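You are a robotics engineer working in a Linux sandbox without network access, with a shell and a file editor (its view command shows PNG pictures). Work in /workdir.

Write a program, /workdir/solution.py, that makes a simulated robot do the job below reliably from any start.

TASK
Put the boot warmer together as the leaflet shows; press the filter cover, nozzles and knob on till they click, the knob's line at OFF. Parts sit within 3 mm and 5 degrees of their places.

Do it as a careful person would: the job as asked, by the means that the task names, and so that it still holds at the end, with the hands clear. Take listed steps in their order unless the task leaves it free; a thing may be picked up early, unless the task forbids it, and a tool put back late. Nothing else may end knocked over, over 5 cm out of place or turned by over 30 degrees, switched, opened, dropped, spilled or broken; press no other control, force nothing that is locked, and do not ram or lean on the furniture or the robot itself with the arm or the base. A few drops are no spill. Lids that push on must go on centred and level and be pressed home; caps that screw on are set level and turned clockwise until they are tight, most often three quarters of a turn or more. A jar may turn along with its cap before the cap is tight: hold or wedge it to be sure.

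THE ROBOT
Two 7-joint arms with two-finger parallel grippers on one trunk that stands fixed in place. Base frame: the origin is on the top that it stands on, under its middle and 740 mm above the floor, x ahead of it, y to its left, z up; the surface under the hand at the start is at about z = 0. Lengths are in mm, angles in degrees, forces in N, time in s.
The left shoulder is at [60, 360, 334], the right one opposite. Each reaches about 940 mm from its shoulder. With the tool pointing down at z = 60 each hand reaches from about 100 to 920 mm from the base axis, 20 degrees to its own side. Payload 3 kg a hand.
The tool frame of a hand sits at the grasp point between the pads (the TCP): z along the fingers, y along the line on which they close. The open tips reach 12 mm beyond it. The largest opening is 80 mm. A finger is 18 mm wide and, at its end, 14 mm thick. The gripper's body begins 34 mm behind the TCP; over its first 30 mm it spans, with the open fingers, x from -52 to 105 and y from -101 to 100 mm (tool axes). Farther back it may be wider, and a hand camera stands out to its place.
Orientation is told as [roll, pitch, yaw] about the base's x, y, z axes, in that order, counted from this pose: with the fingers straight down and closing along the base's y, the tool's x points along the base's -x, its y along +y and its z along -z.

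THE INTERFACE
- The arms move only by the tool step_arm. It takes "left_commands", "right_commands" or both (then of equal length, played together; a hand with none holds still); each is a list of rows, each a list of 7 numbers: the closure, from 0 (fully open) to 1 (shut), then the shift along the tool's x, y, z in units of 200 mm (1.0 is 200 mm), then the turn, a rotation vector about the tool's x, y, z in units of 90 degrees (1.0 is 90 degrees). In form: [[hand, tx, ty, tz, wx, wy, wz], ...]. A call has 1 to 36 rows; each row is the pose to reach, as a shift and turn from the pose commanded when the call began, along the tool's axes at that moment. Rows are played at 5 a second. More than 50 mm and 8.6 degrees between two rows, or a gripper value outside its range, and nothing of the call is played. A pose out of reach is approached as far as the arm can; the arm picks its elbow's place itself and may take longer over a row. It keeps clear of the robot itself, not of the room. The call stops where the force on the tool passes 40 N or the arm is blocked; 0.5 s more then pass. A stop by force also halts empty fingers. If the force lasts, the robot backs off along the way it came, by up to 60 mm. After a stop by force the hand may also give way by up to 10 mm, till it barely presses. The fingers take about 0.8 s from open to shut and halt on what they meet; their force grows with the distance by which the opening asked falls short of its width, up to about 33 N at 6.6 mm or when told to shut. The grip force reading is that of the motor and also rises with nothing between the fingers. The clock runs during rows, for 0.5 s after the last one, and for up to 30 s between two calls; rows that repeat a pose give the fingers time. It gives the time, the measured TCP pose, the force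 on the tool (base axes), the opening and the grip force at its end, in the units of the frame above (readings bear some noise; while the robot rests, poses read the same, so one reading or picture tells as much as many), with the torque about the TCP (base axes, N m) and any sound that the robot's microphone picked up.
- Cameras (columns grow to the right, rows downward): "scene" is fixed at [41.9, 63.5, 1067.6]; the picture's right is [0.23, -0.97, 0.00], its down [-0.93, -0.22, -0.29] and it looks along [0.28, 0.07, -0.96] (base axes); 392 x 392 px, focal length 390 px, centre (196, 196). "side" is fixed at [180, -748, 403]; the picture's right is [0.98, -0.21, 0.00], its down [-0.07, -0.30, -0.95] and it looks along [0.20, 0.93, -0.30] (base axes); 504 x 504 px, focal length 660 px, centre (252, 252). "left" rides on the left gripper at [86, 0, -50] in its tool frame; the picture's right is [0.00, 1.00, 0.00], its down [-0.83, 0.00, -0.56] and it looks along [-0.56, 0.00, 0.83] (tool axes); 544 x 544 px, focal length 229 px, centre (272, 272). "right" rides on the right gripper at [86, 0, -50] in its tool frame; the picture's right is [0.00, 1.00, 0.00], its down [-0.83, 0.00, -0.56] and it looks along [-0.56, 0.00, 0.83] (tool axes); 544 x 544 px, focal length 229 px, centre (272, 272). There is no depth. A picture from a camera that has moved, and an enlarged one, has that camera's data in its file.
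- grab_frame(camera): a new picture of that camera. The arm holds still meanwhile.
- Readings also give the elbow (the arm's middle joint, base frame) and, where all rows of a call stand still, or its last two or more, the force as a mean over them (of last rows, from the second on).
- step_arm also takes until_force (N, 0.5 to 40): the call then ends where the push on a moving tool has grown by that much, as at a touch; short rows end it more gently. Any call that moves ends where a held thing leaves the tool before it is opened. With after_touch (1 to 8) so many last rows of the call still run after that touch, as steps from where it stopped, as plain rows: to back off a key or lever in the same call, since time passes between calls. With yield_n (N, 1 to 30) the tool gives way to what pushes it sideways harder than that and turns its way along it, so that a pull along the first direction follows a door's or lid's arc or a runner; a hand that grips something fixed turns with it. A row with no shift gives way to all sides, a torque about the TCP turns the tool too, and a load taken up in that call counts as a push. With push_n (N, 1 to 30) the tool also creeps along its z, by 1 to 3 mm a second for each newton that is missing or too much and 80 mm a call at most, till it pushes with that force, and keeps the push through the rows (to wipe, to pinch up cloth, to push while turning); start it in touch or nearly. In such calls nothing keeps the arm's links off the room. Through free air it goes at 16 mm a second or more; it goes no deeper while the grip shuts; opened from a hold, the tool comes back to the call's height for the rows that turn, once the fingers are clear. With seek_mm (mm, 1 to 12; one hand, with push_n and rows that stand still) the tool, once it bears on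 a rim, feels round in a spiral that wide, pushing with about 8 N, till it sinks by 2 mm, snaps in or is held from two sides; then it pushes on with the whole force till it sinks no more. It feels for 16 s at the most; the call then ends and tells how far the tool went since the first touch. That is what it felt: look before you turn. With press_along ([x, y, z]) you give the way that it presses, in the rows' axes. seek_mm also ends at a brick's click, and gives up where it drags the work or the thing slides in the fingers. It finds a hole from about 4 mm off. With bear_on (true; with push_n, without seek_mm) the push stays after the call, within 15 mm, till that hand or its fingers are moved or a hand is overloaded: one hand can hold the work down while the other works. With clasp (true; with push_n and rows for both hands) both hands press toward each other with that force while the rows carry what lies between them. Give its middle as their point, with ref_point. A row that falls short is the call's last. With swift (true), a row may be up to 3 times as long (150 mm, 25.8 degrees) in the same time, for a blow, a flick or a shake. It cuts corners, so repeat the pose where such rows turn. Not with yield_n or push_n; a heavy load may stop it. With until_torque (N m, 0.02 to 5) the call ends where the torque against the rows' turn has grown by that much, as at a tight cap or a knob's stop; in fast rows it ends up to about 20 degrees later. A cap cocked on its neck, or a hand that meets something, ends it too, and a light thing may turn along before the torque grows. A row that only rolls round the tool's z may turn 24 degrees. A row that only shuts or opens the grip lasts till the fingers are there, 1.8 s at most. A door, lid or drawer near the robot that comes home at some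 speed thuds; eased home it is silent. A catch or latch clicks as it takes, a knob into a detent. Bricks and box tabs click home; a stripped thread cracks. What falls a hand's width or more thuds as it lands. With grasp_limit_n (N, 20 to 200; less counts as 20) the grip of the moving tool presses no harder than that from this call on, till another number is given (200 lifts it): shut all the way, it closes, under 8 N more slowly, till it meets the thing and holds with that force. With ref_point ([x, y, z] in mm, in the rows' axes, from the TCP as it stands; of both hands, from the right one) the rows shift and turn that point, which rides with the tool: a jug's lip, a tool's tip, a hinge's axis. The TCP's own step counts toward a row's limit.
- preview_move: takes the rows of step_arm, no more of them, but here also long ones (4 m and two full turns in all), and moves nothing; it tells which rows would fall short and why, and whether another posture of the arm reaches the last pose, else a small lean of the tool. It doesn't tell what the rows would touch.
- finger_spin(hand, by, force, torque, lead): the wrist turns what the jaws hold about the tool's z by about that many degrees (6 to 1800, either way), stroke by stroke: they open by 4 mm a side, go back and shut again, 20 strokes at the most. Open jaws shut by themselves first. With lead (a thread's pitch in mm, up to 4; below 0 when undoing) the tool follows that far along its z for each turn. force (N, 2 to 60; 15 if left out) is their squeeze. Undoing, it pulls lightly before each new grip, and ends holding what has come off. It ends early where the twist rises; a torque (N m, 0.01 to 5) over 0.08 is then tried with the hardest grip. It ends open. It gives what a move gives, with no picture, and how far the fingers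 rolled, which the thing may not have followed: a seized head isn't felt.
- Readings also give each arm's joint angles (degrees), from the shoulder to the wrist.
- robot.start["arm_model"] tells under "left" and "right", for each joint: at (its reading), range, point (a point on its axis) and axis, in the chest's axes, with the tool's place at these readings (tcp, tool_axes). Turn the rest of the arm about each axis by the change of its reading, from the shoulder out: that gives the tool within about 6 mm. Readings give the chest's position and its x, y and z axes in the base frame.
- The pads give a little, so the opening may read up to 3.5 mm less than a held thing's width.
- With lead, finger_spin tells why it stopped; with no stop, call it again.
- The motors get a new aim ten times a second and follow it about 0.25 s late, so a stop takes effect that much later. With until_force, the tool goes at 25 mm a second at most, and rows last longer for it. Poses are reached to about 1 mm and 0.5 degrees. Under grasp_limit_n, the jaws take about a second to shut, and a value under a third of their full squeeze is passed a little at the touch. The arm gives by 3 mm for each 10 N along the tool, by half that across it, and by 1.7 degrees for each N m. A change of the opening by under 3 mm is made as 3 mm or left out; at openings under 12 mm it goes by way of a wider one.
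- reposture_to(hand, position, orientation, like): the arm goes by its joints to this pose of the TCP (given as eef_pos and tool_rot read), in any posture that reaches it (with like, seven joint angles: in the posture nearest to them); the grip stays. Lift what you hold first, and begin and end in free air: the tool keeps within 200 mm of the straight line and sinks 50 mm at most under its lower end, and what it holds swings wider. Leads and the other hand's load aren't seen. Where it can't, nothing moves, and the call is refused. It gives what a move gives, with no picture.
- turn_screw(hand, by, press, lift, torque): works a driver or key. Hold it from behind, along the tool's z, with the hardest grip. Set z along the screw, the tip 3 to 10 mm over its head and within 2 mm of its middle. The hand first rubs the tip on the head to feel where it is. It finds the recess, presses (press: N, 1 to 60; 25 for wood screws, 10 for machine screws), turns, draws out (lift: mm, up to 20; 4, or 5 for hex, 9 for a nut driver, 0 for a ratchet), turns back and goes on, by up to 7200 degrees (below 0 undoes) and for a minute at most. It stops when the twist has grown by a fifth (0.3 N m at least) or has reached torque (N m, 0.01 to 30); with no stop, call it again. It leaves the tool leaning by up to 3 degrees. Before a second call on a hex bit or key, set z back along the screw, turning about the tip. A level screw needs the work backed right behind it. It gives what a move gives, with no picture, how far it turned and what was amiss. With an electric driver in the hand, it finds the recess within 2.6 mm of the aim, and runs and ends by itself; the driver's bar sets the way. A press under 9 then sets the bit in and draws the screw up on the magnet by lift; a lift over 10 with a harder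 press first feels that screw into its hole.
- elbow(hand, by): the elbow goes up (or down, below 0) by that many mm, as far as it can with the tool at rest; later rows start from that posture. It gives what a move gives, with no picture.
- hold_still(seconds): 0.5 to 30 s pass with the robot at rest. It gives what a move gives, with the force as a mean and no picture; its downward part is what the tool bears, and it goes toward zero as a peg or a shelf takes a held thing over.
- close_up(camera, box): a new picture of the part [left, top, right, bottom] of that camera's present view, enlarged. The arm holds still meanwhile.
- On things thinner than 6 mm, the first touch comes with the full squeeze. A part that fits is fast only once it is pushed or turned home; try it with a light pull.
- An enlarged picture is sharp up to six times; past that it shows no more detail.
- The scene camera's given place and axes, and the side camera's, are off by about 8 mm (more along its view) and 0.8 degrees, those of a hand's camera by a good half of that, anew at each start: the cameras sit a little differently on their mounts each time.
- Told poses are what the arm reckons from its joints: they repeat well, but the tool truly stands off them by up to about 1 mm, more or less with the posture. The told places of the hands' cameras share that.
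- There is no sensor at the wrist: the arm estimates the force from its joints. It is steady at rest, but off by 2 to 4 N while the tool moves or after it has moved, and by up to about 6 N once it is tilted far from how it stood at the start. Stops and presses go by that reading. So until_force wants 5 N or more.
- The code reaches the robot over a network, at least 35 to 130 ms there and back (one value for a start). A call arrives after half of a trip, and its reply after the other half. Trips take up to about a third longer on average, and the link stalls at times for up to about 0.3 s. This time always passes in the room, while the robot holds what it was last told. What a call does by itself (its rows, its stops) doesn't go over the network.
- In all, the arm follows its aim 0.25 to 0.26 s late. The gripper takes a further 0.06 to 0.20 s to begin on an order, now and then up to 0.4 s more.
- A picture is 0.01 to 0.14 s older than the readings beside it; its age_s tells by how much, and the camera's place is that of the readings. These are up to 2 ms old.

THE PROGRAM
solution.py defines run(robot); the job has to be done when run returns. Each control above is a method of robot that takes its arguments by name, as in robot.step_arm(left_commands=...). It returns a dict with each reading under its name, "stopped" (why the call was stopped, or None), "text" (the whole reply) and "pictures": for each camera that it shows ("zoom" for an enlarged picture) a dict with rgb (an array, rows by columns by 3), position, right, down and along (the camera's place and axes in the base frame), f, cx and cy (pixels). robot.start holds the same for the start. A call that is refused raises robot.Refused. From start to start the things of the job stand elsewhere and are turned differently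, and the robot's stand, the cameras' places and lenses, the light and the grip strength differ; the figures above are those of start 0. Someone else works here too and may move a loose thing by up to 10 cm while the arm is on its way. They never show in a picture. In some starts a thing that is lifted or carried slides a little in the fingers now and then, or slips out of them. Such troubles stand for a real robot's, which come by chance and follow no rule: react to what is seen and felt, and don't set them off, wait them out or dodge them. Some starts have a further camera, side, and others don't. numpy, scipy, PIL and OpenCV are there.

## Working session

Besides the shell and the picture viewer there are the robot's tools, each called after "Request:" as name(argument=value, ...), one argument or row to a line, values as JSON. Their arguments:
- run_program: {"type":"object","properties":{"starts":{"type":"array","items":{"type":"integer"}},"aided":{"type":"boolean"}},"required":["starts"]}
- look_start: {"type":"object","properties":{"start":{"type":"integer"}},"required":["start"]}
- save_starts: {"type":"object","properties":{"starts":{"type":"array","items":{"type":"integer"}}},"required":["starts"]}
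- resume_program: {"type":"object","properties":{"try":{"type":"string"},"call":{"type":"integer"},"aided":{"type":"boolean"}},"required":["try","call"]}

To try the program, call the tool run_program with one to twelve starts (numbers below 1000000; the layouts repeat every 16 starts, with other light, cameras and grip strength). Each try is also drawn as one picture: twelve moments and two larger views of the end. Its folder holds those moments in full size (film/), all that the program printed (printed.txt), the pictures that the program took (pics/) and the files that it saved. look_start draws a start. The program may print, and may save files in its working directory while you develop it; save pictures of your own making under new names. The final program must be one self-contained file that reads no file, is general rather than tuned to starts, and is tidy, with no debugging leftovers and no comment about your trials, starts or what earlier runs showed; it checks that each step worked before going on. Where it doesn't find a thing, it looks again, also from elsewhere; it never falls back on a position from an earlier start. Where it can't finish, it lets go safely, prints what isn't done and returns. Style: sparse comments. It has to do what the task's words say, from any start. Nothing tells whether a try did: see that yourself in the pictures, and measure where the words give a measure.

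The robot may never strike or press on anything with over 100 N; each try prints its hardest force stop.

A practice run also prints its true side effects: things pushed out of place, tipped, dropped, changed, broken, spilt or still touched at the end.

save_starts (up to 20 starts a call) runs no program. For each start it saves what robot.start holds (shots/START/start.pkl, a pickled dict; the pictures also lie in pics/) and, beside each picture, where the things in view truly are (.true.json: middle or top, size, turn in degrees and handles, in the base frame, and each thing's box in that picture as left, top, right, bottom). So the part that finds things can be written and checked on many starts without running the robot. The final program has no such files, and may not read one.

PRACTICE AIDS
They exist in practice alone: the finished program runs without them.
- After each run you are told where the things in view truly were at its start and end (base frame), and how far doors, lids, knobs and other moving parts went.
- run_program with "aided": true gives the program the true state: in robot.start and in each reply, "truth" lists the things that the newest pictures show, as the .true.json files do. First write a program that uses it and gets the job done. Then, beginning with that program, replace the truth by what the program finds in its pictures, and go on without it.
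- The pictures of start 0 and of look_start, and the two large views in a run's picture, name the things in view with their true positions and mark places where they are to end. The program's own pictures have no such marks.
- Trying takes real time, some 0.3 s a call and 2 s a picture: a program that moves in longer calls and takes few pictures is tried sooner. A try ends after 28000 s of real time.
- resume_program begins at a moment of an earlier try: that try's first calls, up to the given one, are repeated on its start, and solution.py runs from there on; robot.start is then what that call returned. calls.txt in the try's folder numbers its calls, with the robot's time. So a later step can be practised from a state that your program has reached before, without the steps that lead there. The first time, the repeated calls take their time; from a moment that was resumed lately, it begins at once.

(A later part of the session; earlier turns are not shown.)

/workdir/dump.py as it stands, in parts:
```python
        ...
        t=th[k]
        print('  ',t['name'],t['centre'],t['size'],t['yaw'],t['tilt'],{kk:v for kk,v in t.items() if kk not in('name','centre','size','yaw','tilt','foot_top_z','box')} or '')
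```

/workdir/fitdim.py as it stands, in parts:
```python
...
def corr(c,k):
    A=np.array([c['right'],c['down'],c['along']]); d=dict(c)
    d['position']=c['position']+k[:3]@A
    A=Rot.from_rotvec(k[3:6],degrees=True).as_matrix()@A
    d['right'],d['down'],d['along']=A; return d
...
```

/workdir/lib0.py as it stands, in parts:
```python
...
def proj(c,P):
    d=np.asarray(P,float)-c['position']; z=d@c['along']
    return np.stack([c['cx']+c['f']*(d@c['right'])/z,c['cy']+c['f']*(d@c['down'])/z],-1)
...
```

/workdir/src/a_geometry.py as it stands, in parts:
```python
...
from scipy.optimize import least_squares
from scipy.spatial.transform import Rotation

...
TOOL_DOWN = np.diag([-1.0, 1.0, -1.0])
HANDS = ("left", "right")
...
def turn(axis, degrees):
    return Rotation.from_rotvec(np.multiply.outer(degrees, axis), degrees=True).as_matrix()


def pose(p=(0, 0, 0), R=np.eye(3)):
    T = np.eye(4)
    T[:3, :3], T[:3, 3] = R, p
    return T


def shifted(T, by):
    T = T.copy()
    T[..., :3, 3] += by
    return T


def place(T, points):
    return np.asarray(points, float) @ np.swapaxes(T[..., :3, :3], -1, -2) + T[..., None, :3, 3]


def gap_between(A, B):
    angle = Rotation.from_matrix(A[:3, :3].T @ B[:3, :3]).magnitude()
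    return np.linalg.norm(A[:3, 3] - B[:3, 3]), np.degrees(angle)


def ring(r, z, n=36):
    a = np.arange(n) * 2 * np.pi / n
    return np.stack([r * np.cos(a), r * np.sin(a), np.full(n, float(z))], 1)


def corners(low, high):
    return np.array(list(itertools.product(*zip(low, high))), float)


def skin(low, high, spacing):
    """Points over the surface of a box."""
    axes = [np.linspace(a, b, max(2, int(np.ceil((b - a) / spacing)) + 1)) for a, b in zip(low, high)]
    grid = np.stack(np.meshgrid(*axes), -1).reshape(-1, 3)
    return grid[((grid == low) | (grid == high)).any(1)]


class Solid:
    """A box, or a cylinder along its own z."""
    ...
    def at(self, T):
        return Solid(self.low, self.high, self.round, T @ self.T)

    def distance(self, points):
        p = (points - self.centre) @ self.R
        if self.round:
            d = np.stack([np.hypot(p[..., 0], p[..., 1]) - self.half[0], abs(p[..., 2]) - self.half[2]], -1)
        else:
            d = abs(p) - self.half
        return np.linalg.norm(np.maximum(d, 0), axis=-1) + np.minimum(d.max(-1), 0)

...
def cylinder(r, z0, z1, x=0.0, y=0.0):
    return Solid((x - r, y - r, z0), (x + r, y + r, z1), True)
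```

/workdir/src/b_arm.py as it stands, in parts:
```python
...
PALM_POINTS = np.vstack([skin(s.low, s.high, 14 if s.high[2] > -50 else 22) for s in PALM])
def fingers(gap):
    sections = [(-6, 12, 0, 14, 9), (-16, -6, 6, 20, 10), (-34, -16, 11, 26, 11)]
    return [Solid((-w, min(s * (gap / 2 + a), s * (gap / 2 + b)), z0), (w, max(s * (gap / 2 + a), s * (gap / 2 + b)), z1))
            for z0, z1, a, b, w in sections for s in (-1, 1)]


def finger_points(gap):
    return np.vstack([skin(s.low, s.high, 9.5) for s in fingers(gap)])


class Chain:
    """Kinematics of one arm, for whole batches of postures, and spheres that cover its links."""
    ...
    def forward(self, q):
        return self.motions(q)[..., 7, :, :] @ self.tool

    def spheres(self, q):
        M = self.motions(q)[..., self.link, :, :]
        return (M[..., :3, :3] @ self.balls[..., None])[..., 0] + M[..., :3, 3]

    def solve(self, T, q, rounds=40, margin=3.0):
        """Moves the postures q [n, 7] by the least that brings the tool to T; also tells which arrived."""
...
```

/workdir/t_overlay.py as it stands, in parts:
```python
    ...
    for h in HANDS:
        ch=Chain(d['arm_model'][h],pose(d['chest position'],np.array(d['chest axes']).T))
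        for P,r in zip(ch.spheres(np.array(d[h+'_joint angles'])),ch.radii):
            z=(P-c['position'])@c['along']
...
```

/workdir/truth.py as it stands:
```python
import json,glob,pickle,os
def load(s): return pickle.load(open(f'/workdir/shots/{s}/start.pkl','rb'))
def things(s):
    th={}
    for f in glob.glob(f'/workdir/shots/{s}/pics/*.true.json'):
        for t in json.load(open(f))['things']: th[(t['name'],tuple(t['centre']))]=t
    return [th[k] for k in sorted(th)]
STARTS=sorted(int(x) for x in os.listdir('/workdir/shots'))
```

Request:
run_program(
  starts=[0],
)

```text
start 0: the program ran to its end; ended at 32 s after 14 calls; force stops 0; side effects: none; picture: runs/009_start0/film.png
truly, at the start (base frame, mm): warmer base middle [362.0, 135.0, 43.0], turned -88.0 degrees; long tube middle [215.0, 473.0, 80.0], turned -73.0 degrees; long tube middle [380.0, 480.0, 80.0], turned -34.0 degrees; short tube middle [467.0, 420.0, 50.0], turned -5.0 degrees; short tube middle [485.0, 74.0, 50.0], turned 74.0 degrees; charcoal cartridge middle [233.0, 304.0, 21.0], turned 122.0 degrees; charcoal cartridge middle [275.0, 390.0, 21.0], turned -83.0 degrees; air filter middle [169.0, 231.0, 12.0], turned 66.0 degrees; nozzle middle [355.0, -102.0, 21.0], turned 13.0 degrees; nozzle middle [339.0, -199.0, 21.0], turned 8.0 degrees; nozzle middle [429.0, -97.0, 21.0], turned -107.0 degrees; nozzle middle [460.0, -220.0, 21.0], turned 50.0 degrees; filter cover middle [188.0, 94.0, 14.0], turned 146.0 degrees; timer knob middle [282.0, -69.0, 10.0], turned -32.0 degrees; leaflet middle [617.0, 115.0, 133.0], turned -90.0 degrees; peg board middle [378.0, 380.0, 18.0], turned -90.0 degrees
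truly, at the end (base frame, mm): warmer base middle [362.0, 135.0, 43.0], turned -88.0 degrees; long tube middle [215.0, 473.0, 80.0], turned -73.0 degrees; long tube middle [380.0, 480.0, 80.0], turned -34.0 degrees; short tube middle [467.0, 420.0, 50.0], turned -5.0 degrees; short tube middle [485.0, 74.0, 50.0], turned 74.0 degrees; charcoal cartridge middle [233.0, 304.0, 21.0], turned 122.0 degrees; charcoal cartridge middle [275.0, 390.0, 21.0], turned -83.0 degrees; air filter middle [169.0, 231.0, 12.0], turned 66.0 degrees; nozzle middle [355.0, -102.0, 21.0], turned 13.0 degrees; nozzle middle [339.0, -199.0, 21.0], turned 8.0 degrees; nozzle middle [429.0, -97.0, 21.0], turned -107.0 degrees; nozzle middle [460.0, -220.0, 21.0], turned 50.0 degrees; filter cover middle [188.0, 94.0, 14.0], turned 146.0 degrees; timer knob middle [282.0, -69.0, 10.0], turned -32.0 degrees; leaflet middle [617.0, 115.0, 133.0], turned -90.0 degrees
[505.9364717  114.29560226 458.39715955]
want [ -3.2 -48.7 -13.8 150.2 -11.1  78.1  -8.2] [343.7 470.7 394.2] got [-4.0, -48.6, -13.3, 150.2, -10.5, 78.0, -8.9] [343.7, 470.8, 393.9] dt 1.0 None
want [  -4.   -48.6  -13.3  150.2  -10.5   78.  -108.9] [343.7 470.8 394.5] got [-2.4, -49.0, -14.6, 150.2, -11.4, 78.2, -108.0] [343.6, 471.0, 394.3] dt 3.1 None
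want [ -2.4 -49.  -14.6 150.2 -11.4  78.2  92. ] [343.4 470.8 394.6] got [-2.9, -48.8, -14.2, 150.2, -11.2, 78.3, 91.7] [343.2, 471.1, 394.1] dt 5.5 None
want [ -2.9 -48.8 -14.2 150.2 -11.2  78.3  -8.3] [342.9 471.  393.9] got [-3.5, -48.7, -13.7, 150.2, -10.9, 78.2, -8.7] [343.2, 471.1, 394.1] dt 3.1 None
want [-33.5 -48.7 -13.7 150.2 -10.9  78.2  -8.7] [249.6 597.7 394.2] got [-33.4, -48.9, -13.8, 150.4, -11.0, 77.9, -8.6] [249.5, 597.7, 393.6] dt 1.6 None
want [-53.4 -48.9   6.2 150.4   9.   77.9  -8.6] [281.3 565.  401.1] got [-51.4, -48.9, 4.7, 150.5, 7.8, 77.6, -7.3] [281.1, 565.1, 401.1] dt 1.2 None
want [-51.4 -18.9   4.7 120.5   7.8  77.6  -7.3] [394.3 676.9 458.3] got [-50.7, -18.7, 4.1, 120.2, 7.5, 78.1, -6.9] [394.0, 677.0, 458.5] dt 1.6 None
want [-50.7 -18.7   4.1 120.2   7.5 128.1  -6.9] [267.1 535.1 464.1] got [-48.2, -18.9, 1.9, 120.3, 7.4, 127.9, -6.1] [267.0, 534.4, 464.3] dt 2.0 None
want [-48.2 -18.9   1.9 120.3 -72.6 127.9  -6.1] [118.  717.6 614.8] got [-47.8, -18.9, 1.6, 120.2, -72.5, 128.1, -6.2] [118.1, 717.3, 614.6] dt 2.6 None
want [ 12.2 -18.9   1.6 120.2 -72.5 128.1  -6.2] [398.2 488.2 614.9] got [10.8, -18.9, 2.8, 120.3, -72.3, 127.7, -6.4] [398.7, 487.6, 614.5] dt 2.4 None
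want [-79.2 -18.9   2.8 120.3 -72.3 127.7  -6.4] [-67.8 698.6 614.5] got [-77.2, -18.9, 1.1, 120.2, -72.6, 128.2, -6.4] [-68.2, 698.3, 614.5] dt 3.2 None
want [-75.2 -18.9   1.1 120.2 -72.6 128.2  -6.4] [-56.4 702.7 614.8] got [-76.3, -18.8, 1.9, 120.1, -72.5, 128.0, -6.5] [-56.5, 703.1, 615.0] dt 0.8 None
want [-76.3 -18.8   1.9 120.1 -72.5 128.   -6.5] [-57.  702.9 615.1] got [-76.3, -18.8, 1.9, 120.1, -72.5, 128.0, -6.5] [-56.6, 703.1, 614.9] dt 0.8 None
want [ 13.7 -18.8 -88.1 120.1 -72.5 128.   -6.5] [-81.8 785.4 430. ] got [12.6, -15.6, -88.3, 120.4, -70.9, 125.3, -7.2] [-81.9, 784.8, 430.4] dt 3.3 None
: [[1.0, 0.0, 0.0], [0.0, 1.0, 0.0], [0.0, 0.0, 1.0]]
```

```bash
cd /workdir; cat $(ls -d runs/* | tail -1)/printed.txt | head -8
```

```text
[505.9364717  114.29560226 458.39715955]
want [ -3.2 -48.7 -13.8 150.2 -11.1  78.1  -8.2] [343.7 470.7 394.2] got [-4.0, -48.6, -13.3, 150.2, -10.5, 78.0, -8.9] [343.7, 470.8, 393.9] dt 1.0 None
want [  -4.   -48.6  -13.3  150.2  -10.5   78.  -108.9] [343.7 470.8 394.5] got [-2.4, -49.0, -14.6, 150.2, -11.4, 78.2, -108.0] [343.6, 471.0, 394.3] dt 3.1 None
want [ -2.4 -49.  -14.6 150.2 -11.4  78.2  92. ] [343.4 470.8 394.6] got [-2.9, -48.8, -14.2, 150.2, -11.2, 78.3, 91.7] [343.2, 471.1, 394.1] dt 5.5 None
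want [ -2.9 -48.8 -14.2 150.2 -11.2  78.3  -8.3] [342.9 471.  393.9] got [-3.5, -48.7, -13.7, 150.2, -10.9, 78.2, -8.7] [343.2, 471.1, 394.1] dt 3.1 None
want [-33.5 -48.7 -13.7 150.2 -10.9  78.2  -8.7] [249.6 597.7 394.2] got [-33.4, -48.9, -13.8, 150.4, -11.0, 77.9, -8.6] [249.5, 597.7, 393.6] dt 1.6 None
want [-53.4 -48.9   6.2 150.4   9.   77.9  -8.6] [281.3 565.  401.1] got [-51.4, -48.9, 4.7, 150.5, 7.8, 77.6, -7.3] [281.1, 565.1, 401.1] dt 1.2 None
want [-51.4 -18.9   4.7 120.5   7.8  77.6  -7.3] [394.3 676.9 458.3] got [-50.7, -18.7, 4.1, 120.2, 7.5, 78.1, -6.9] [394.0, 677.0, 458.5] dt 1.6 None
```

```bash
cd /workdir
python3 - <<'E'
import pickle,numpy as np,cv2
from lib0 import *
from fitdim import corr
k,_=pickle.load(open('cal0.pkl','rb'))
log=pickle.load(open('runs/004_start0/log.pkl','rb'))
F=[corr(c,k) for t,_,c in log if t=='full']
from rect import rect,grid
import itertools
def box(lo,hi):
    C=np.array(list(itertools.product(*zip(lo,hi))),float)
    return [(C[i],C[j]) for i in range(8) for j in range(i) if (C[i]!=C[j]).sum()==1]
def circ(r,z,x=0,y=0):
    a=np.linspace(0,2*np.pi,25); P=np.stack([x+r*np.cos(a),y+r*np.sin(a),0*a+z],1); return list(zip(P[:-1],P[1:]))
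E=box((315.5,317.5,0),(440.5,442.5,16))+sum([circ(12,36,378+a,380+b) for a in(-35,35) for b in(-35,35)],[])
L=np.array([[521,-95,0],[521,325,0],[662,325,265],[662,-95,265]],float); E+=[(L[i],L[i-1]) for i in range(4)]
E+=circ(42,0)+circ(42,90)+box((-90,-25,100),(58,25,125))+[(np.array([0,0,125.]),np.array([-120,0,600.]))]
E+=circ(75,0,60,360)+circ(58,140,60,360)+box((-95,265,0),(60,455,90))
ims=[]
for c in (F[0],F[1],F[3],F[4],F[5],F[6]):
    im=c['rgb'].copy()
    for a,b in E:
        P=np.linspace(a,b,12); P=P[(P-c['position'])@c['along']>30]
        if len(P)>1: cv2.polylines(im,[((proj(c,P)-.5)*8).astype(np.int32)],False,(0,255,0),1,cv2.LINE_AA,3)
    ims.append(im[:470])
cv2.imwrite('/tmp/a.png',np.vstack([np.hstack(ims[:3]),np.hstack(ims[3:])])[...,::-1])
E
```

```text
(no output)
```

View /tmp/a.png

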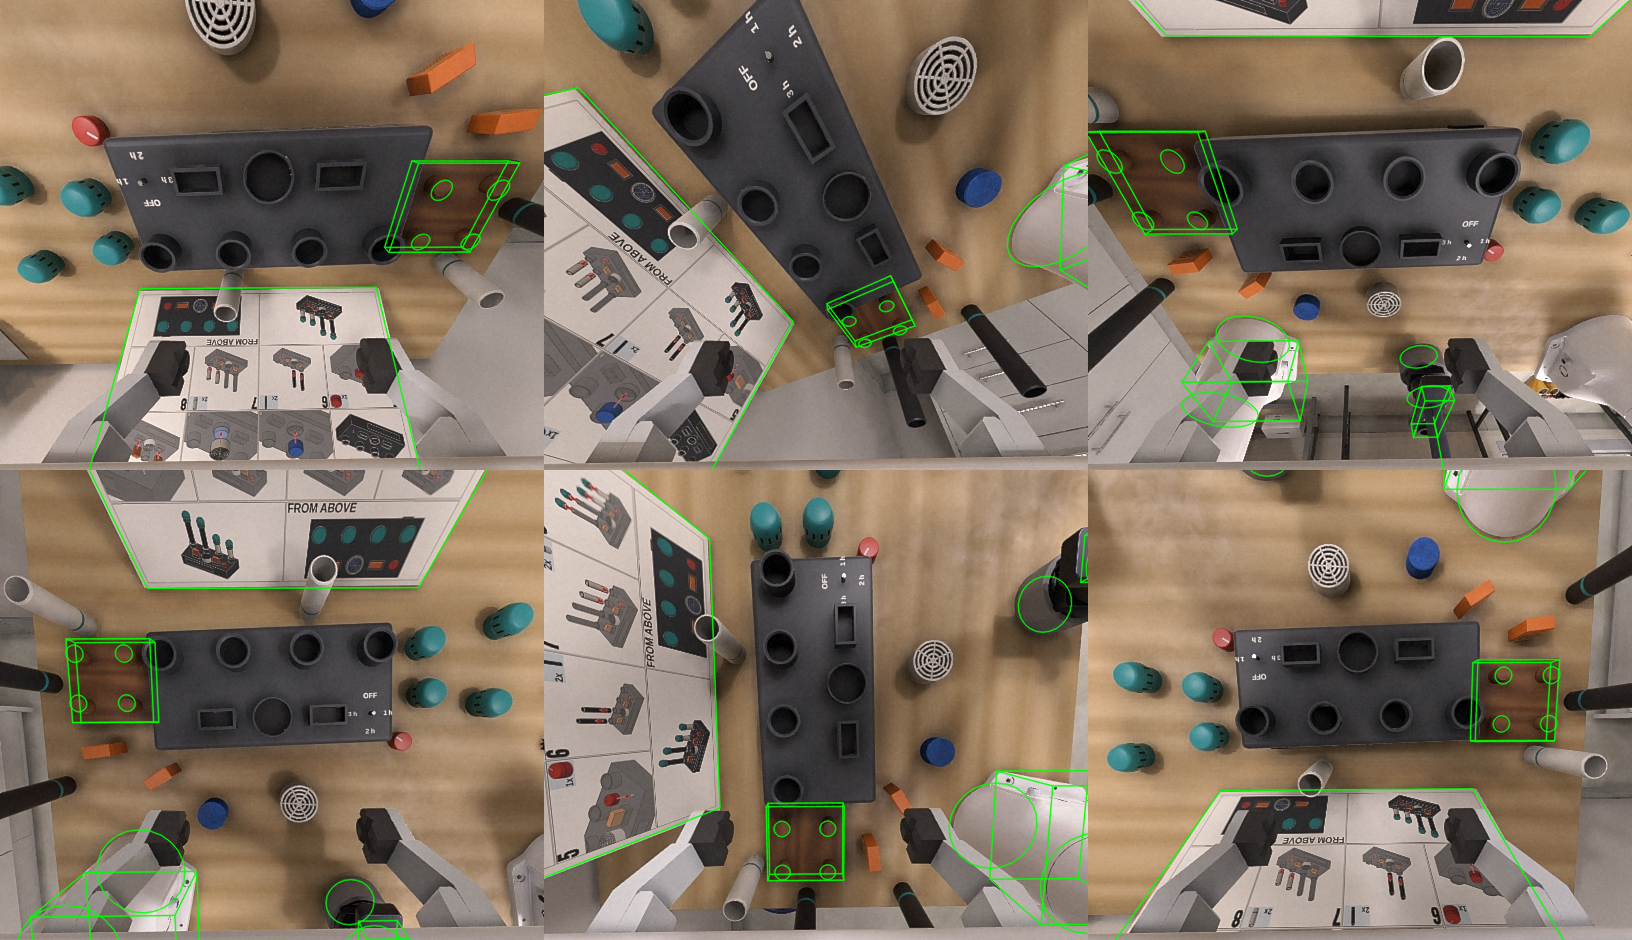

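```bash
cd /workdir
cat > src/c_things.py <<'E'
# ---------------------------------------------------------------- the things on the table

class Kind:
    """The shape of a sort of thing. Its frame has the origin under its middle and z up, as it is fitted."""

    def __init__(self, name, colour, pieces, solids, grips=(), spins=1):
        self.name, self.colour, self.pieces, self.solids = name, colour, pieces, solids
        self.grips = grips      # heights at which the pads may take it
        self.spins = spins      # how many turns about z fit its place equally well
        points = np.vstack(pieces)
        self.size = points.max(0) - points.min(0)
        self.height = self.size[2]
        self.middle = (points.max(0) + points.min(0)) / 2
        self.round = solids[0].round
        self.shell = np.vstack([np.vstack([ring(s.half[0], z, 10) for z in np.linspace(0, self.height, 3 + int(self.height / 20))])
                                if s.round else skin(s.low, s.high, 20) for s in solids[:1]])

    def resting(self, R):
        """The pose in which it lies on z = 0 over the origin, turned by R."""
        points = np.vstack(self.pieces) @ R.T
        middle = R @ self.middle
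        return pose((-middle[0], -middle[1], -points[:, 2].min()), R)


def turned(name, colour, *profiles, **more):
    pieces = [np.vstack([ring(r, z, 48) for r, z in profile]) for profile in profiles]
    points = np.vstack(pieces)
    return Kind(name, colour, pieces, [cylinder(points[:, 0].max(), 0, points[:, 2].max())], **more)


def tube(name, colour, h):
    return turned(name, colour, [(14.5, 0), (16, 1.5), (16, h - 1.5), (14.5, h)], grips=(h - 19, h / 2), spins=24)


FILTER = turned("air filter", "blue", [(22.5, 0), (22.5, 24)], grips=(23, 13), spins=24)
COVER = turned("filter cover", "white", [(29.5, 0), (29.5, 28)], grips=(18, 14), spins=24)
KNOB = turned("timer knob", "red", [(15, 0), (15, 18.5), (13.5, 20)], grips=(14, 10))
NOZZLE = turned("nozzle", "teal", [(20, 0), (20, 14)],
                [(20, 14), (22, 17), (22, 28), (17.5, 38), (15, 40), (0.5, 42)], grips=(22.5,), spins=24)
LONG_TUBE, SHORT_TUBE = tube("long tube", "black", 160), tube("short tube", "white", 100)
CARTRIDGE = Kind("charcoal cartridge", "orange", [corners((-20, -9, 0), (20, 9, 42))],
                 [Solid((-20, -9, 0), (20, 9, 42))], grips=(32, 21), spins=2)
TUBES = (LONG_TUBE, SHORT_TUBE)
KIT = {FILTER: 1, COVER: 1, CARTRIDGE: 2, KNOB: 1, LONG_TUBE: 2, SHORT_TUBE: 2, NOZZLE: 4}

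DECK = 60.0
SOCKETS = [(x, 42.0) for x in (-135.0, -45.0, 45.0, 135.0)]
SLOTS = [(-72.0, -40.0), (72.0, -40.0)]
WELL, SHAFT = (0.0, -40.0), (132.0, -40.0)
BASE = Kind("warmer base", "slate",
            [np.vstack([ring(5, z, 16) + (x, y, 0) for x in (-160, 160) for y in (-75, 75) for z in (3, 57)])],
            [Solid((-165, -80, 0), (165, 80, DECK)), cylinder(26, DECK, 76, *WELL), cylinder(3, DECK, 74, *SHAFT)]
            + [cylinder(21, DECK, 86, *xy) for xy in SOCKETS]
            + [Solid((x - 24.5, y - 13.5, DECK), (x + 24.5, y + 13.5, 78)) for x, y in SLOTS])
BOARD = Kind("peg board", "brown", [corners((-62.5, -62.5, 0), (62.5, 62.5, 16))],
             [Solid((-62.5, -62.5, 0), (62.5, 62.5, 16))]
             + [cylinder(12, 16, 36, x, y) for x in (-35, 35) for y in (-35, 35)])
LEAN = pose(R=turn(X, -28))
LEAFLET = Kind("leaflet", "white", [place(LEAN, corners((-210, 0, 0), (210, 1, 300)))],
               [Solid((-210, 0, 0), (210, 60, 300), T=LEAN)])
RED_GEAR = turned("small gear", "crimson", [(16, 0), (16, 10), (6, 20)])
YELLOW_GEAR = turned("large gear", "yellow", [(24, 0), (24, 10)], [(7, 10), (7, 46)])

TABLE = Solid((-400, -1500, -100), (1200, 1500, 0))
FIXTURES = [TABLE, Solid((735, -1500, 0), (900, 1500, 1500)), cylinder(46, 0, 105),
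            Solid((-100, -30, 90), (62, 30, 135)), Solid((-250, -25, 135), (22, 25, 1100))]


class Thing:
    def __init__(self, kind, T):
        self.kind, self.T, self.fitted = kind, T, False

    @property
    def solids(self):
        return [s.at(self.T) for s in self.kind.solids]

    @property
    def middle(self):
        return place(self.T, self.kind.middle)[0]

    @property
    def upright(self):
        return self.T[2, 2] > 0.9


class Step:
    """One part of the leaflet: where it goes on the base, and how far it slides to get there."""

    def __init__(self, kind, xy, z, depth, clicks=False):
        self.kind, self.seat, self.depth, self.clicks = kind, pose((*xy, z)), depth, clicks
        self.part = None


def leaflet_steps():
    tubes = [LONG_TUBE, LONG_TUBE, SHORT_TUBE, SHORT_TUBE]
    return ([Step(FILTER, WELL, DECK, 16), Step(COVER, WELL, DECK, 24, True)]
            + [Step(CARTRIDGE, xy, DECK, 18) for xy in SLOTS] + [Step(KNOB, SHAFT, DECK, 14, True)]
            + [Step(kind, xy, DECK, 26) for kind, xy in zip(tubes, SOCKETS)]
            + [Step(NOZZLE, xy, DECK + kind.height - 14, 14, True) for kind, xy in zip(tubes[::-1], SOCKETS[::-1])])


E
cat > src/d_plan.py <<'E'
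# ---------------------------------------------------------------- planning

FAR = 60.0
PLAY = 14.0         # the jaws open this much wider than the part
STAND_OFF = 65.0    # the hand looks from this far before it goes for a part
LIFT = 40.0
HOVER = 24.0        # a part is looked at this far above the rim that takes it


def room(points, solids, radii=0.0):
    """The least distance from each set of points [n, m, 3] to the solids."""
    centre = points.mean(1)
    spread = (np.linalg.norm(points - centre[:, None], axis=2) + radii).max(1)
    least = np.full(len(points), FAR)
    for solid in solids:
        near = solid.distance(centre) < spread + FAR
        if near.any():
            least[near] = np.minimum(least[near], (solid.distance(points[near]) - radii).min(1))
    return least


def sphere_gaps(a, ra, b, rb):
    square = (a * a).sum(-1)[..., None] + (b * b).sum(-1)[..., None, :] - 2 * a @ np.swapaxes(b, -1, -2)
    return np.sqrt(np.maximum(square, 0)) - np.asarray(ra)[..., None] - rb


def hand_room(T, gap, solids):
    """Spare distance around the hand at the poses T."""
    return np.minimum(room(place(T, PALM_POINTS), solids) - 6, room(place(T, finger_points(gap)), solids) - 1.5)


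class Grasp:
    """The tool's pose in the frame of a part: spun round its axis, then tilted about the closing line."""

    def __init__(self, kind, height, spin, tilt):
        R = turn(Z, spin) @ TOOL_DOWN @ turn(Y, tilt)
        self.T = pose(height * Z - 3 * R[:, 2], R)
        self.height, self.spin, self.tilt = height, spin, tilt
        self.width = kind.size[0] if kind.round else abs(R[:, 1]) @ kind.size
        self.gap = min(self.width + PLAY, 79.0)


class Option:
    """A way for one hand to be at a part: its posture there and the one from which it comes."""

    def __init__(self, hand, grasp, q, q_near, cost):
        self.hand, self.grasp, self.q, self.q_near, self.cost = hand, grasp, q, q_near, cost


class Planner:
    def __init__(self, start):
        chest = pose(start["chest position"], np.array(start["chest axes"]).T)
        self.chains = {h: Chain(start["arm_model"][h], chest) for h in HANDS}
        self.q = {h: np.array(start[h + "_joint angles"], float) for h in HANDS}
        self.parked = {h: self.park_posture(h) for h in HANDS}
        self.things = []
        self.random = np.random.default_rng(0)
        self.fixtures = list(FIXTURES)
        for chain in self.chains.values():
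            x, y = chain.shoulder[:2]
            self.fixtures += [cylinder(74, 0, 85, x, y), cylinder(64, 85, 140, x, y),
                              Solid((x - 155, y - 96, 0), (x + 5, y + 96, 95))]

    def park_posture(self, hand):
        chain = self.chains[hand]
        outward = np.sign(chain.shoulder[1] * chain.axes[0, 2])
        return np.array([75 * outward, -25, 0, 125, 0, 80, -45.0])

    def obstacles(self, without=()):
        return self.fixtures + [s for t in self.things if t not in without for s in t.solids]

    def arm_room(self, hand, q, solids, other_q, load=None):
        """Spare distance of the links from the room, from the other arm and from each other."""
        chain, other = self.chains[hand], self.chains[other_hand(hand)]
        balls, radii, link = chain.spheres(q), chain.radii, chain.link
        moving = (link >= 1) & (link < 7)
        spare = room(balls[:, moving], solids, radii[moving]) - 6
        others = other.spheres(other_q)
        spare = np.minimum(spare, sphere_gaps(balls, radii, others, other.radii).min((1, 2)) - 12)
        for outer, inner in (((link >= 5) & (radii < 60), link <= 2), (link == 7, (link <= 5) & (radii > 39) & (radii != 52))):
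            gaps = sphere_gaps(balls[:, outer], radii[outer], balls[:, inner], radii[inner])
            spare = np.minimum(spare, gaps.min((1, 2)) - 4)
        if load is not None:
            points = place(chain.forward(q), load)
            own = sphere_gaps(points, 0.0, balls[:, link <= 5], radii[link <= 5]).min((1, 2))
            theirs = sphere_gaps(points, 0.0, others, other.radii).min((1, 2))
            spare = np.minimum.reduce([spare, own, theirs, room(points, solids)])
        return spare

    def postures(self, hand, T, count=6):
        """Several postures for each pose in T: [n, count, 7], and which of them reach it."""
        chain = self.chains[hand]
        T = np.repeat(T, count, 0)
        wrist = T[:, :3, 3] - 207 * T[:, :3, 2] - chain.shoulder
        sign = np.sign(chain.axes[0, 2])
        spread = self.random.uniform(-1, 1, (len(T), 7)) * (70, 40, 15, 35, 100, 50, 0)
        spread[::count] = 0
        spread[:, 2] -= spread[:, 0]
        q = spread + (0, 10, 0, 125, 0, 60, -45)
        q[:, 0] += sign * np.degrees(np.arctan2(wrist[:, 1], wrist[:, 0]))
        local = np.einsum("nij,ni->nj", chain.forward(q)[:, :3, :3], T[:, :3, 0])
        q[:, 6] += sign * np.degrees(np.arctan2(local[:, 1], local[:, 0]))
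        q, arrived = chain.solve(T, np.clip(q, chain.low + 8, chain.high - 8))
        return q.reshape(-1, count, 7), arrived.reshape(-1, count)

    def strain(self, hand, q):
        """How awkward the postures are, and how far from the present one."""
        chain = self.chains[hand]
        edge = np.minimum(q - chain.low, chain.high - q)
        return ((np.maximum(16 - edge, 0) ** 2).sum(-1) / 50 + np.maximum(45 - q[..., 3], 0) / 5
                + (abs(q[..., 2]) + abs(q[..., 4])) / 70 + abs(q - self.q[hand]).max(-1) / 150)

    def reach(self, hand, T, count=8, gap=80.0, spare=10.0):
        """The easiest clear posture for any of the poses T, the earlier ones preferred, or None."""
        T, solids = np.reshape(T, (-1, 4, 4)), self.obstacles()
        T = T[hand_room(T, gap, solids) > spare]
        if not len(T):
            return None
        q, ok = self.postures(hand, T, count)
        cost, q = (self.strain(hand, q) + np.arange(len(T))[:, None])[ok], q[ok]
        if not len(q):
            return None
        clear = self.arm_room(hand, q, solids, self.parked[other_hand(hand)]) > spare
        return q[clear][cost[clear].argmin()] if clear.any() else None

    def options(self, hand, kind, T_part, grasps, solids, rise=None):
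        """The best way to be at the part with each grasp. It comes from rise above, or else along the fingers."""
        chain, gap = self.chains[hand], grasps[0].gap
        T = T_part @ np.array([g.T for g in grasps])
        lean = np.degrees(np.arccos(np.clip(-T[:, 2, 2], -1, 1)))
        back = -STAND_OFF * T[:, :3, 2] if rise is None else np.tile(rise * Z, (len(T), 1))
        ways = [back, np.tile(LIFT * Z, (len(T), 1))]
        keep = np.flatnonzero((lean < (92 if kind in TUBES else 62)) & (abs(T[:, 2, 1]) < 0.2))
        spare = np.full(len(T), FAR)
        for way, part in [(back, 0)] + list(itertools.product(ways, (0.35, 0.7, 1))):
            if len(keep):
                near = [s for s in solids if s is not TABLE or part > 0]
                spare[keep] = np.minimum(spare[keep], hand_room(shifted(T[keep], part * way[keep]), gap, near))
                keep = keep[(spare[keep] > 0) & (hand_room(T[keep], gap, [TABLE]) > 0)]
        if not len(keep):
            return []
        q, ok = self.postures(hand, T[keep])
        index, q = np.repeat(keep, q.shape[1])[ok.ravel()], q[ok]
        if not len(q):
            return []
        other_q = self.parked[other_hand(hand)]
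        links, cost, ends = self.arm_room(hand, q, solids, other_q), self.strain(hand, q), []
        for way in ways:
            end, ok = chain.solve(shifted(T[index], way[index]), q, 12)
            ok &= abs(end - q).max(1) < 0.35 * np.linalg.norm(way[0]) + 6
            links = np.minimum(links, np.where(ok, self.arm_room(hand, end, solids, other_q), -1))
            cost = np.maximum(cost, self.strain(hand, end))
            ends.append(end)
        cost += np.maximum(20 - links, 0) / 5 + np.maximum(16 - spare[index], 0) / 3 + (lean[index] / 25) ** 1.5
        cost += 20 * abs(T[index, 2, 1])
        best = {}
        for i in np.argsort(-cost):
            if links[i] > 0:
                best[index[i]] = Option(hand, grasps[index[i]], q[i], ends[0][i], cost[i])
        return list(best.values())

    def transfer(self, part, goal, rise, spins, hands=HANDS, without=(), shun=()):
        """The cheapest pair of options that take the part from where it is to the goal, or None."""
        kind, solids = part.kind, self.obstacles((part, *without))
        best, lowest = None, np.inf
        families = [(height, tilt, offset) for height in kind.grips for tilt in range(-165, 181, 15)
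                    for offset in ((0,) if kind.round else (0, 90))]

        def handicap(family):
            height, tilt, offset = family
            return abs(tilt) / 15 + 3 * (tilt < -15) + 2 * (height != kind.grips[0]) + offset / 30

        for family in sorted(families, key=handicap):
            if handicap(family) >= lowest:
                break
            height, tilt, offset = family
            grasps = [Grasp(kind, height, spin, tilt) for spin in range(offset, 360, 15 if kind.round else 180)]
            if room(place(grasps[0].T[None], PALM_POINTS), kind.solids)[0] < 4:
                continue
            for hand in hands:
                picks = [o for o in self.options(hand, kind, part.T, grasps, solids)
                         if not any(hand == h and max(gap_between(T, part.T @ o.grasp.T)) < 20 for h, T in shun)]
                for pick, put in itertools.product(picks, self.options(hand, kind, goal, grasps, solids, rise) if picks else ()):
                    cost = handicap(family) + pick.cost + put.cost + abs(pick.q - put.q).max() / 120
                    if cost < lowest and (put.grasp.spin - pick.grasp.spin) % (360 / spins) == 0:
                        best, lowest = (pick, put), cost
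        return best and (*best, lowest)

    def clearance(self, hand, q, gap, solids, load):
        spare = self.arm_room(hand, q, solids, self.q[other_hand(hand)], load)
        return np.minimum(spare, hand_room(self.chains[hand].forward(q), gap, solids))

    def route(self, hand, goal, gap, held=None, load=None):
        """Postures that lead the arm to the goal along straight, clear lines of its joints, or None."""
        chain, solids = self.chains[hand], self.obstacles((held,))
        start = self.q[hand]
        ends = self.clearance(hand, np.array([start, goal]), gap, solids, load)

        def passable(a, b):
            path = chain.spheres(np.linspace(a, b, 5))
            q = np.linspace(a, b, 3 + int(np.linalg.norm(np.diff(path, axis=0), axis=2).sum(0).max() / 14))
            tips = chain.forward(np.vstack([start, goal, q]))[:, :3, 3]
            away = np.linalg.norm(tips[2:, None] - tips[:2], axis=2)
            need = np.minimum(16, (np.minimum(ends, 16) - 1.5 + 0.1 * np.maximum(away - 25, 0)).min(1))
            return (self.clearance(hand, q, gap, solids, load) >= need).all()

        if passable(start, goal):
            return [goal]
        nodes = np.array([start, goal])
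        verdicts = {(0, 1): False}
        for scatter in (0, 1, 2, 2):
            rises = np.repeat([[30.0, 70, 120, 190, 280]], 5, 0).ravel()
            seeds = start + np.repeat([0, 0.25, 0.5, 0.75, 1], 5)[:, None] * (goal - start)
            seeds += scatter * self.random.normal(0, 10, seeds.shape)
            moves = rises[:, None] * Z + scatter * self.random.normal(0, 35, (len(seeds), 3))
            more = chain.solve(shifted(chain.forward(seeds), moves), np.clip(seeds, chain.low + 6, chain.high - 6), 20, 6)[0]
            nodes = np.vstack([nodes, more[self.clearance(hand, more, gap, solids, load) > min(16, ends.min() + 4)]])
            tips = chain.forward(nodes)[:, :3, 3]
            length = (20 + abs(nodes[:, None] - nodes).max(2) + np.linalg.norm(tips[:, None] - tips, axis=2) / 8
                      + (tips[:, None, 2] + tips[:, 2]) / 30)
            for _ in range(120):
                for (i, j), good in verdicts.items():
                    if not good:
                        length[i, j] = length[j, i] = np.inf
                total, before = dijkstra(length, indices=1, return_predecessors=True)
                if np.isinf(total[0]):
                    break
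                path = [0]
                while path[-1] != 1:
                    path.append(before[path[-1]])
                for edge in zip(path, path[1:]):
                    if edge not in verdicts:
                        verdicts[edge] = passable(*nodes[list(edge)])
                    if not verdicts[edge]:
                        break
                else:
                    return list(nodes[path[1:]])
        return None


def other_hand(hand):
    return HANDS[hand == "left"]


E
sed -i 's/^from scipy.spatial.transform import Rotation/from scipy.sparse.csgraph import dijkstra\nfrom scipy.spatial.transform import Rotation/' src/a_geometry.py
cat > dev.py <<'E'
import glob,sys,time
from truth import *
exec(compile(''.join(open(f).read() for f in sorted(glob.glob('/workdir/src/*.py'))),'src','exec'))
np.set_printoptions(precision=1,suppress=True,linewidth=200)
NAMES={k.name:k for k in (FILTER,COVER,KNOB,NOZZLE,LONG_TUBE,SHORT_TUBE,CARTRIDGE,BASE,BOARD,LEAFLET,RED_GEAR,YELLOW_GEAR)}
def true_things(s):
    out=[]; seen=[]
    for ss in STARTS:
        if ss%16!=s%16: continue
        for t in things(ss):
            if t['name'] not in NAMES or any(n==t['name'] and np.linalg.norm(np.subtract(c,t['centre']))<9 for n,c in seen): continue
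            seen.append((t['name'],t['centre']))
            k=NAMES[t['name']]; c=np.array(t['centre']); R=turn(Z,t['yaw'])
            if t['tilt']==90: R=R@turn(Y,90); T=pose(c-R@k.middle,R)
            elif k is LEAFLET: T=pose([*(c-R@[0,96,0])[:2],0],R)
            elif k is BASE: T=pose([*(c-R@[0,1.5,0])[:2],0],R)
            else: T=pose([*c[:2],t['foot_top_z'][0]],R)
            out.append(Thing(k,T))
    return out
E
cat > t_plan.py <<'E'
from dev import *
for s in map(int,sys.argv[1:]):
    P=Planner(load(s)); P.things=true_things(s); P.q=dict(P.parked)
    base=[t for t in P.things if t.kind is BASE][0]; line=f'== {s}: '; t0=time.time()
    for st in leaflet_steps():
        goal=base.T@st.seat; res=[]
        for part in [t for t in P.things if t.kind is st.kind and not t.fitted]:
            r=P.transfer(part,goal,st.depth+HOVER,st.kind.spins)
            res.append((r[2] if r else 999,part,r))
        c,part,r=min(res,key=lambda x:x[0])
        if r:
            pick,put,_=r; h=pick.hand; P.q[other_hand(h)]=P.parked[other_hand(h)]
            a=P.route(h,pick.q_near,pick.grasp.gap)
            ch=P.chains[h]; P.q[h]=ch.solve(shifted(ch.forward(pick.q),LIFT*Z),pick.q[None])[0][0]
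            b=P.route(h,put.q_near,pick.grasp.width,part,place(np.linalg.inv(pick.grasp.T),part.kind.shell)); P.q[h]=put.q_near
            part.T=goal; P.q[h]=put.q_near
            line+=f"{st.kind.name.split()[-1][:4]} {h[0]}{pick.grasp.tilt}{'' if pick.grasp.height==st.kind.grips[0] else '*'} c{c:.0f} r{a and len(a)},{b and len(b)} | "
        else: line+=f"{st.kind.name} FAIL{part.middle} | "; part.T=goal
        part.fitted=True
    print(line,round(time.time()-t0),flush=True)
E
export OMP_NUM_THREADS=1 OPENBLAS_NUM_THREADS=1; (timeout 560 python3 t_plan.py 0 1 2 3 4 5 6 7 > /tmp/p1.txt 2>&1 &); timeout 560 python3 t_plan.py 8 9 10 11 12 13 14 15 > /tmp/p2.txt 2>&1; sleep 15; cat /tmp/p1.txt /tmp/p2.txt
```

```text
== 0: filt r15 c11 r2,2 | cove r0 c4 r1,2 | cart r15 c16 r2,2 | charcoal cartridge FAIL[233. 304.  21.] | timer knob FAIL[282. -69.  10.] | tube l15 c3 r1,2 | tube l45 c9 r2,2 | tube r0 c3 r2,2 | tube l0 c2 r1,2 | nozz l0 c2 r2,2 | nozz l0 c2 r2,2 | nozz r0 c6 r1,2 | nozz r0 c4 r2,3 |  40
== 1: filt l-15 c9 r1,2 | cove l15 c9 r1,2 | cart r0 c12 r1,2 | charcoal cartridge FAIL[198. 390.  21.] | knob l0 c11 r2,1 | tube l0 c1 r2,2 | tube r-15 c5 r2,2 | tube l15 c4 r1,3 | tube l45 c10 r2,2 | nozz l0 c3 r2,2 | nozz l0 c4 r2,2 | nozz r0 c3 r1,2 | nozz r-15 c7 r2,2 |  48
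== 2: filt r-15 c10 r2,2 | cove r0 c8 r1,2 | cart l30 c16 r1,2 | charcoal cartridge FAIL[208. 452.  21.] | knob l0 c11 r2,2 | tube l0 c2 r2,2 | tube l30 c10 r2,3 | tube l15 c7 r2,2 | tube l60 c18 r3,3 | nozz l0 c3 r2,2 | nozz l0 c3 r2,2 | nozz r0 c4 r2,2 | nozz l-15 c6 r2,3 |  44
== 3: filt r15 c12 r2,2 | cove r0 c7 r2,2 | cart r0 c11 r1,2 | cart l45 c24 r2,2 | timer knob FAIL[290. -90.  10.] | tube r-15 c5 r2,3 | tube l60 c14 r1,3 | tube l15 c4 r2,2 | tube r-15 c5 r2,2 | nozz r0 c2 r2,2 | nozz r0 c2 r2,2 | nozz l0 c4 r2,2 | nozz l0 c4 r2,2 |  41
== 4: filt r15 c12 r1,3 | cove r0 c4 r1,2 | cart l30 c15 r1,2 | charcoal cartridge FAIL[254. 516.  21.] | knob l0 c9 r3,3 | tube l0 c2 r2,2 | tube l60 c14 r2,3 | tube l45 c10 r2,3 | tube r30 c12 rNone,None | nozz r0 c2 r2,2 | nozz l0 c3 r2,2 | nozz l15 c6 r2,2 | nozz r-15 c7 r1,2 |  62
== 5: air filter FAIL[186. 305.  12.] | cove r0 c6 r2,2 | cart l30 c16 r1,2 | cart l-30 c23 r2,2 | knob r-15 c15 r1,2 | tube l30 c9 r1,2 | tube l60 c15 r2,2 | tube l0 c3 r2,2 | tube l30 c10 r3,3 | nozz l0 c2 r2,2 | nozz r0 c3 r2,3 | nozz r0 c3 r2,2 | nozz l15 c6 r2,3 |  52
== 6: filt l30 c14 r1,2 | cove r-15 c11 r1,2 | cart l30 c13 r1,1 | cart l30 c15 r1,2 | knob r0 c7 r1,2 | tube l0 c1 r1,2 | tube l45 c12 r2,2 | tube l15 c3 r2,2 | tube l0 c2 r2,2 | nozz l0 c3 r2,2 | nozz r0 c4 r2,2 | nozz l15 c9 r2,2 | nozz l30 c9 r2,3 |  51
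== 8: filt r0 c12 rNone,None | cove r0 c5 r2,2 | cart l0 c10 r1,2 | charcoal cartridge FAIL[199. 272.  21.] | knob l0 c5 r2,1 | tube r0 c2 r1,2 | tube r-15 c5 r2,2 | tube l30 c7 r1,2 | tube l45 c9 r3,3 | nozz l0 c3 r2,2 | nozz l0 c2 r2,2 | nozz l0 c2 r2,2 | nozz l15 c7 r2,3 |  53
== 9: air filter FAIL[217. 393.  12.] | cove r15 c11 r2,2 | cart l30 c15 r1,2 | cart l-15 c15 r2,5 | knob r0 c8 r1,2 | tube l0 c1 r1,2 | tube l45 c10 r2,2 | tube l30 c7 r2,3 | tube l-45 c15 r2,3 | nozz l0 c3 r2,2 | nozz r0 c5 r2,2 | nozz r-15 c5 r2,2 | nozz l15 c7 r2,3 |  41
== 10: air filter FAIL[207. 335.  12.] | cove r15 c9 r1,3 | cart r-15 c12 r2,3 | charcoal cartridge FAIL[181. 478.  21.] | knob r0 c7 r2,2 | tube l30 c8 r1,1 | tube l60 c14 r2,2 | tube l15 c5 r2,2 | short tube FAIL[478. 373.  50.] | nozz l0 c2 r2,2 | nozz r0 c4 r2,2 | nozz r-15 c5 r2,2 | nozz l-15 c8 r2,4 |  36
== 11: air filter FAIL[208. 295.  12.] | cove r0 c7 r2,2 | cart r-15* c14 r2,2 | charcoal cartridge FAIL[268. 474.  21.] | knob l0 c10 r2,1 | tube l0 c2 r2,1 | tube l15 c3 r2,2 | tube l15 c3 r2,2 | tube l0 c1 r2,2 | nozz l0 c2 r2,2 | nozz l0 c2 r2,2 | nozz r0 c4 r1,2 | nozz r0 c3 r2,2 |  31
== 12: filt r0* c14 r2,2 | cove l0 c7 r2,2 | cart r15 c15 r2,2 | cart l30 c19 r1,2 | knob l0 c6 r2,1 | tube r0 c2 r2,1 | tube r-45 c13 r2,2 | tube l15 c4 r1,2 | tube r30 c8 r2,2 | nozz l0 c4 r2,2 | nozz r0 c5 r1,2 | nozz r0 c3 r2,2 | nozz l-15 c6 r3,2 |  53
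== 13: filt r0 c11 r1,2 | cove l0 c8 r1,2 | charcoal cartridge FAIL[203. 347.  21.] | charcoal cartridge FAIL[468. 317.  21.] | knob l0 c7 r2,2 | tube l0 c1 r1,2 | tube r-15 c4 r1,2 | tube l15 c4 r1,2 | short tube FAIL[245. 295.  16.] | nozz l0 c2 r2,2 | nozz l0 c4 r2,2 | nozz r0 c4 r1,3 | nozz r-15 c7 r2,4 |  36
== 14: filt r0 c7 r1,2 | cove r0 c5 r2,2 | cart r0 c6 r2,2 | cart l15 c18 r2,2 | knob r0 c9 r1,2 | tube l0 c1 r1,2 | tube l45 c10 r2,3 | tube l30 c6 r2,2 | tube r-15 c9 r2,2 | nozz r0 c2 r2,2 | nozz l0 c4 r2,2 | nozz l0 c2 r2,2 | nozz r-15 c6 r1,2 |  58
== 15: filt r15 c13 rNone,None | cove r0 c4 r2,2 | cart r0 c13 r3,3 | cart l-15 c18 r1,2 | knob l0 c6 r2,1 | tube r0 c2 r1,2 | tube l45 c12 r1,3 | tube l15 c3 r2,2 | tube l30 c9 r2,2 | nozz l0 c2 r2,2 | nozz l0 c2 r2,2 | nozz l0 c3 r2,2 | nozz r0 c4 r1,3 |  53
```

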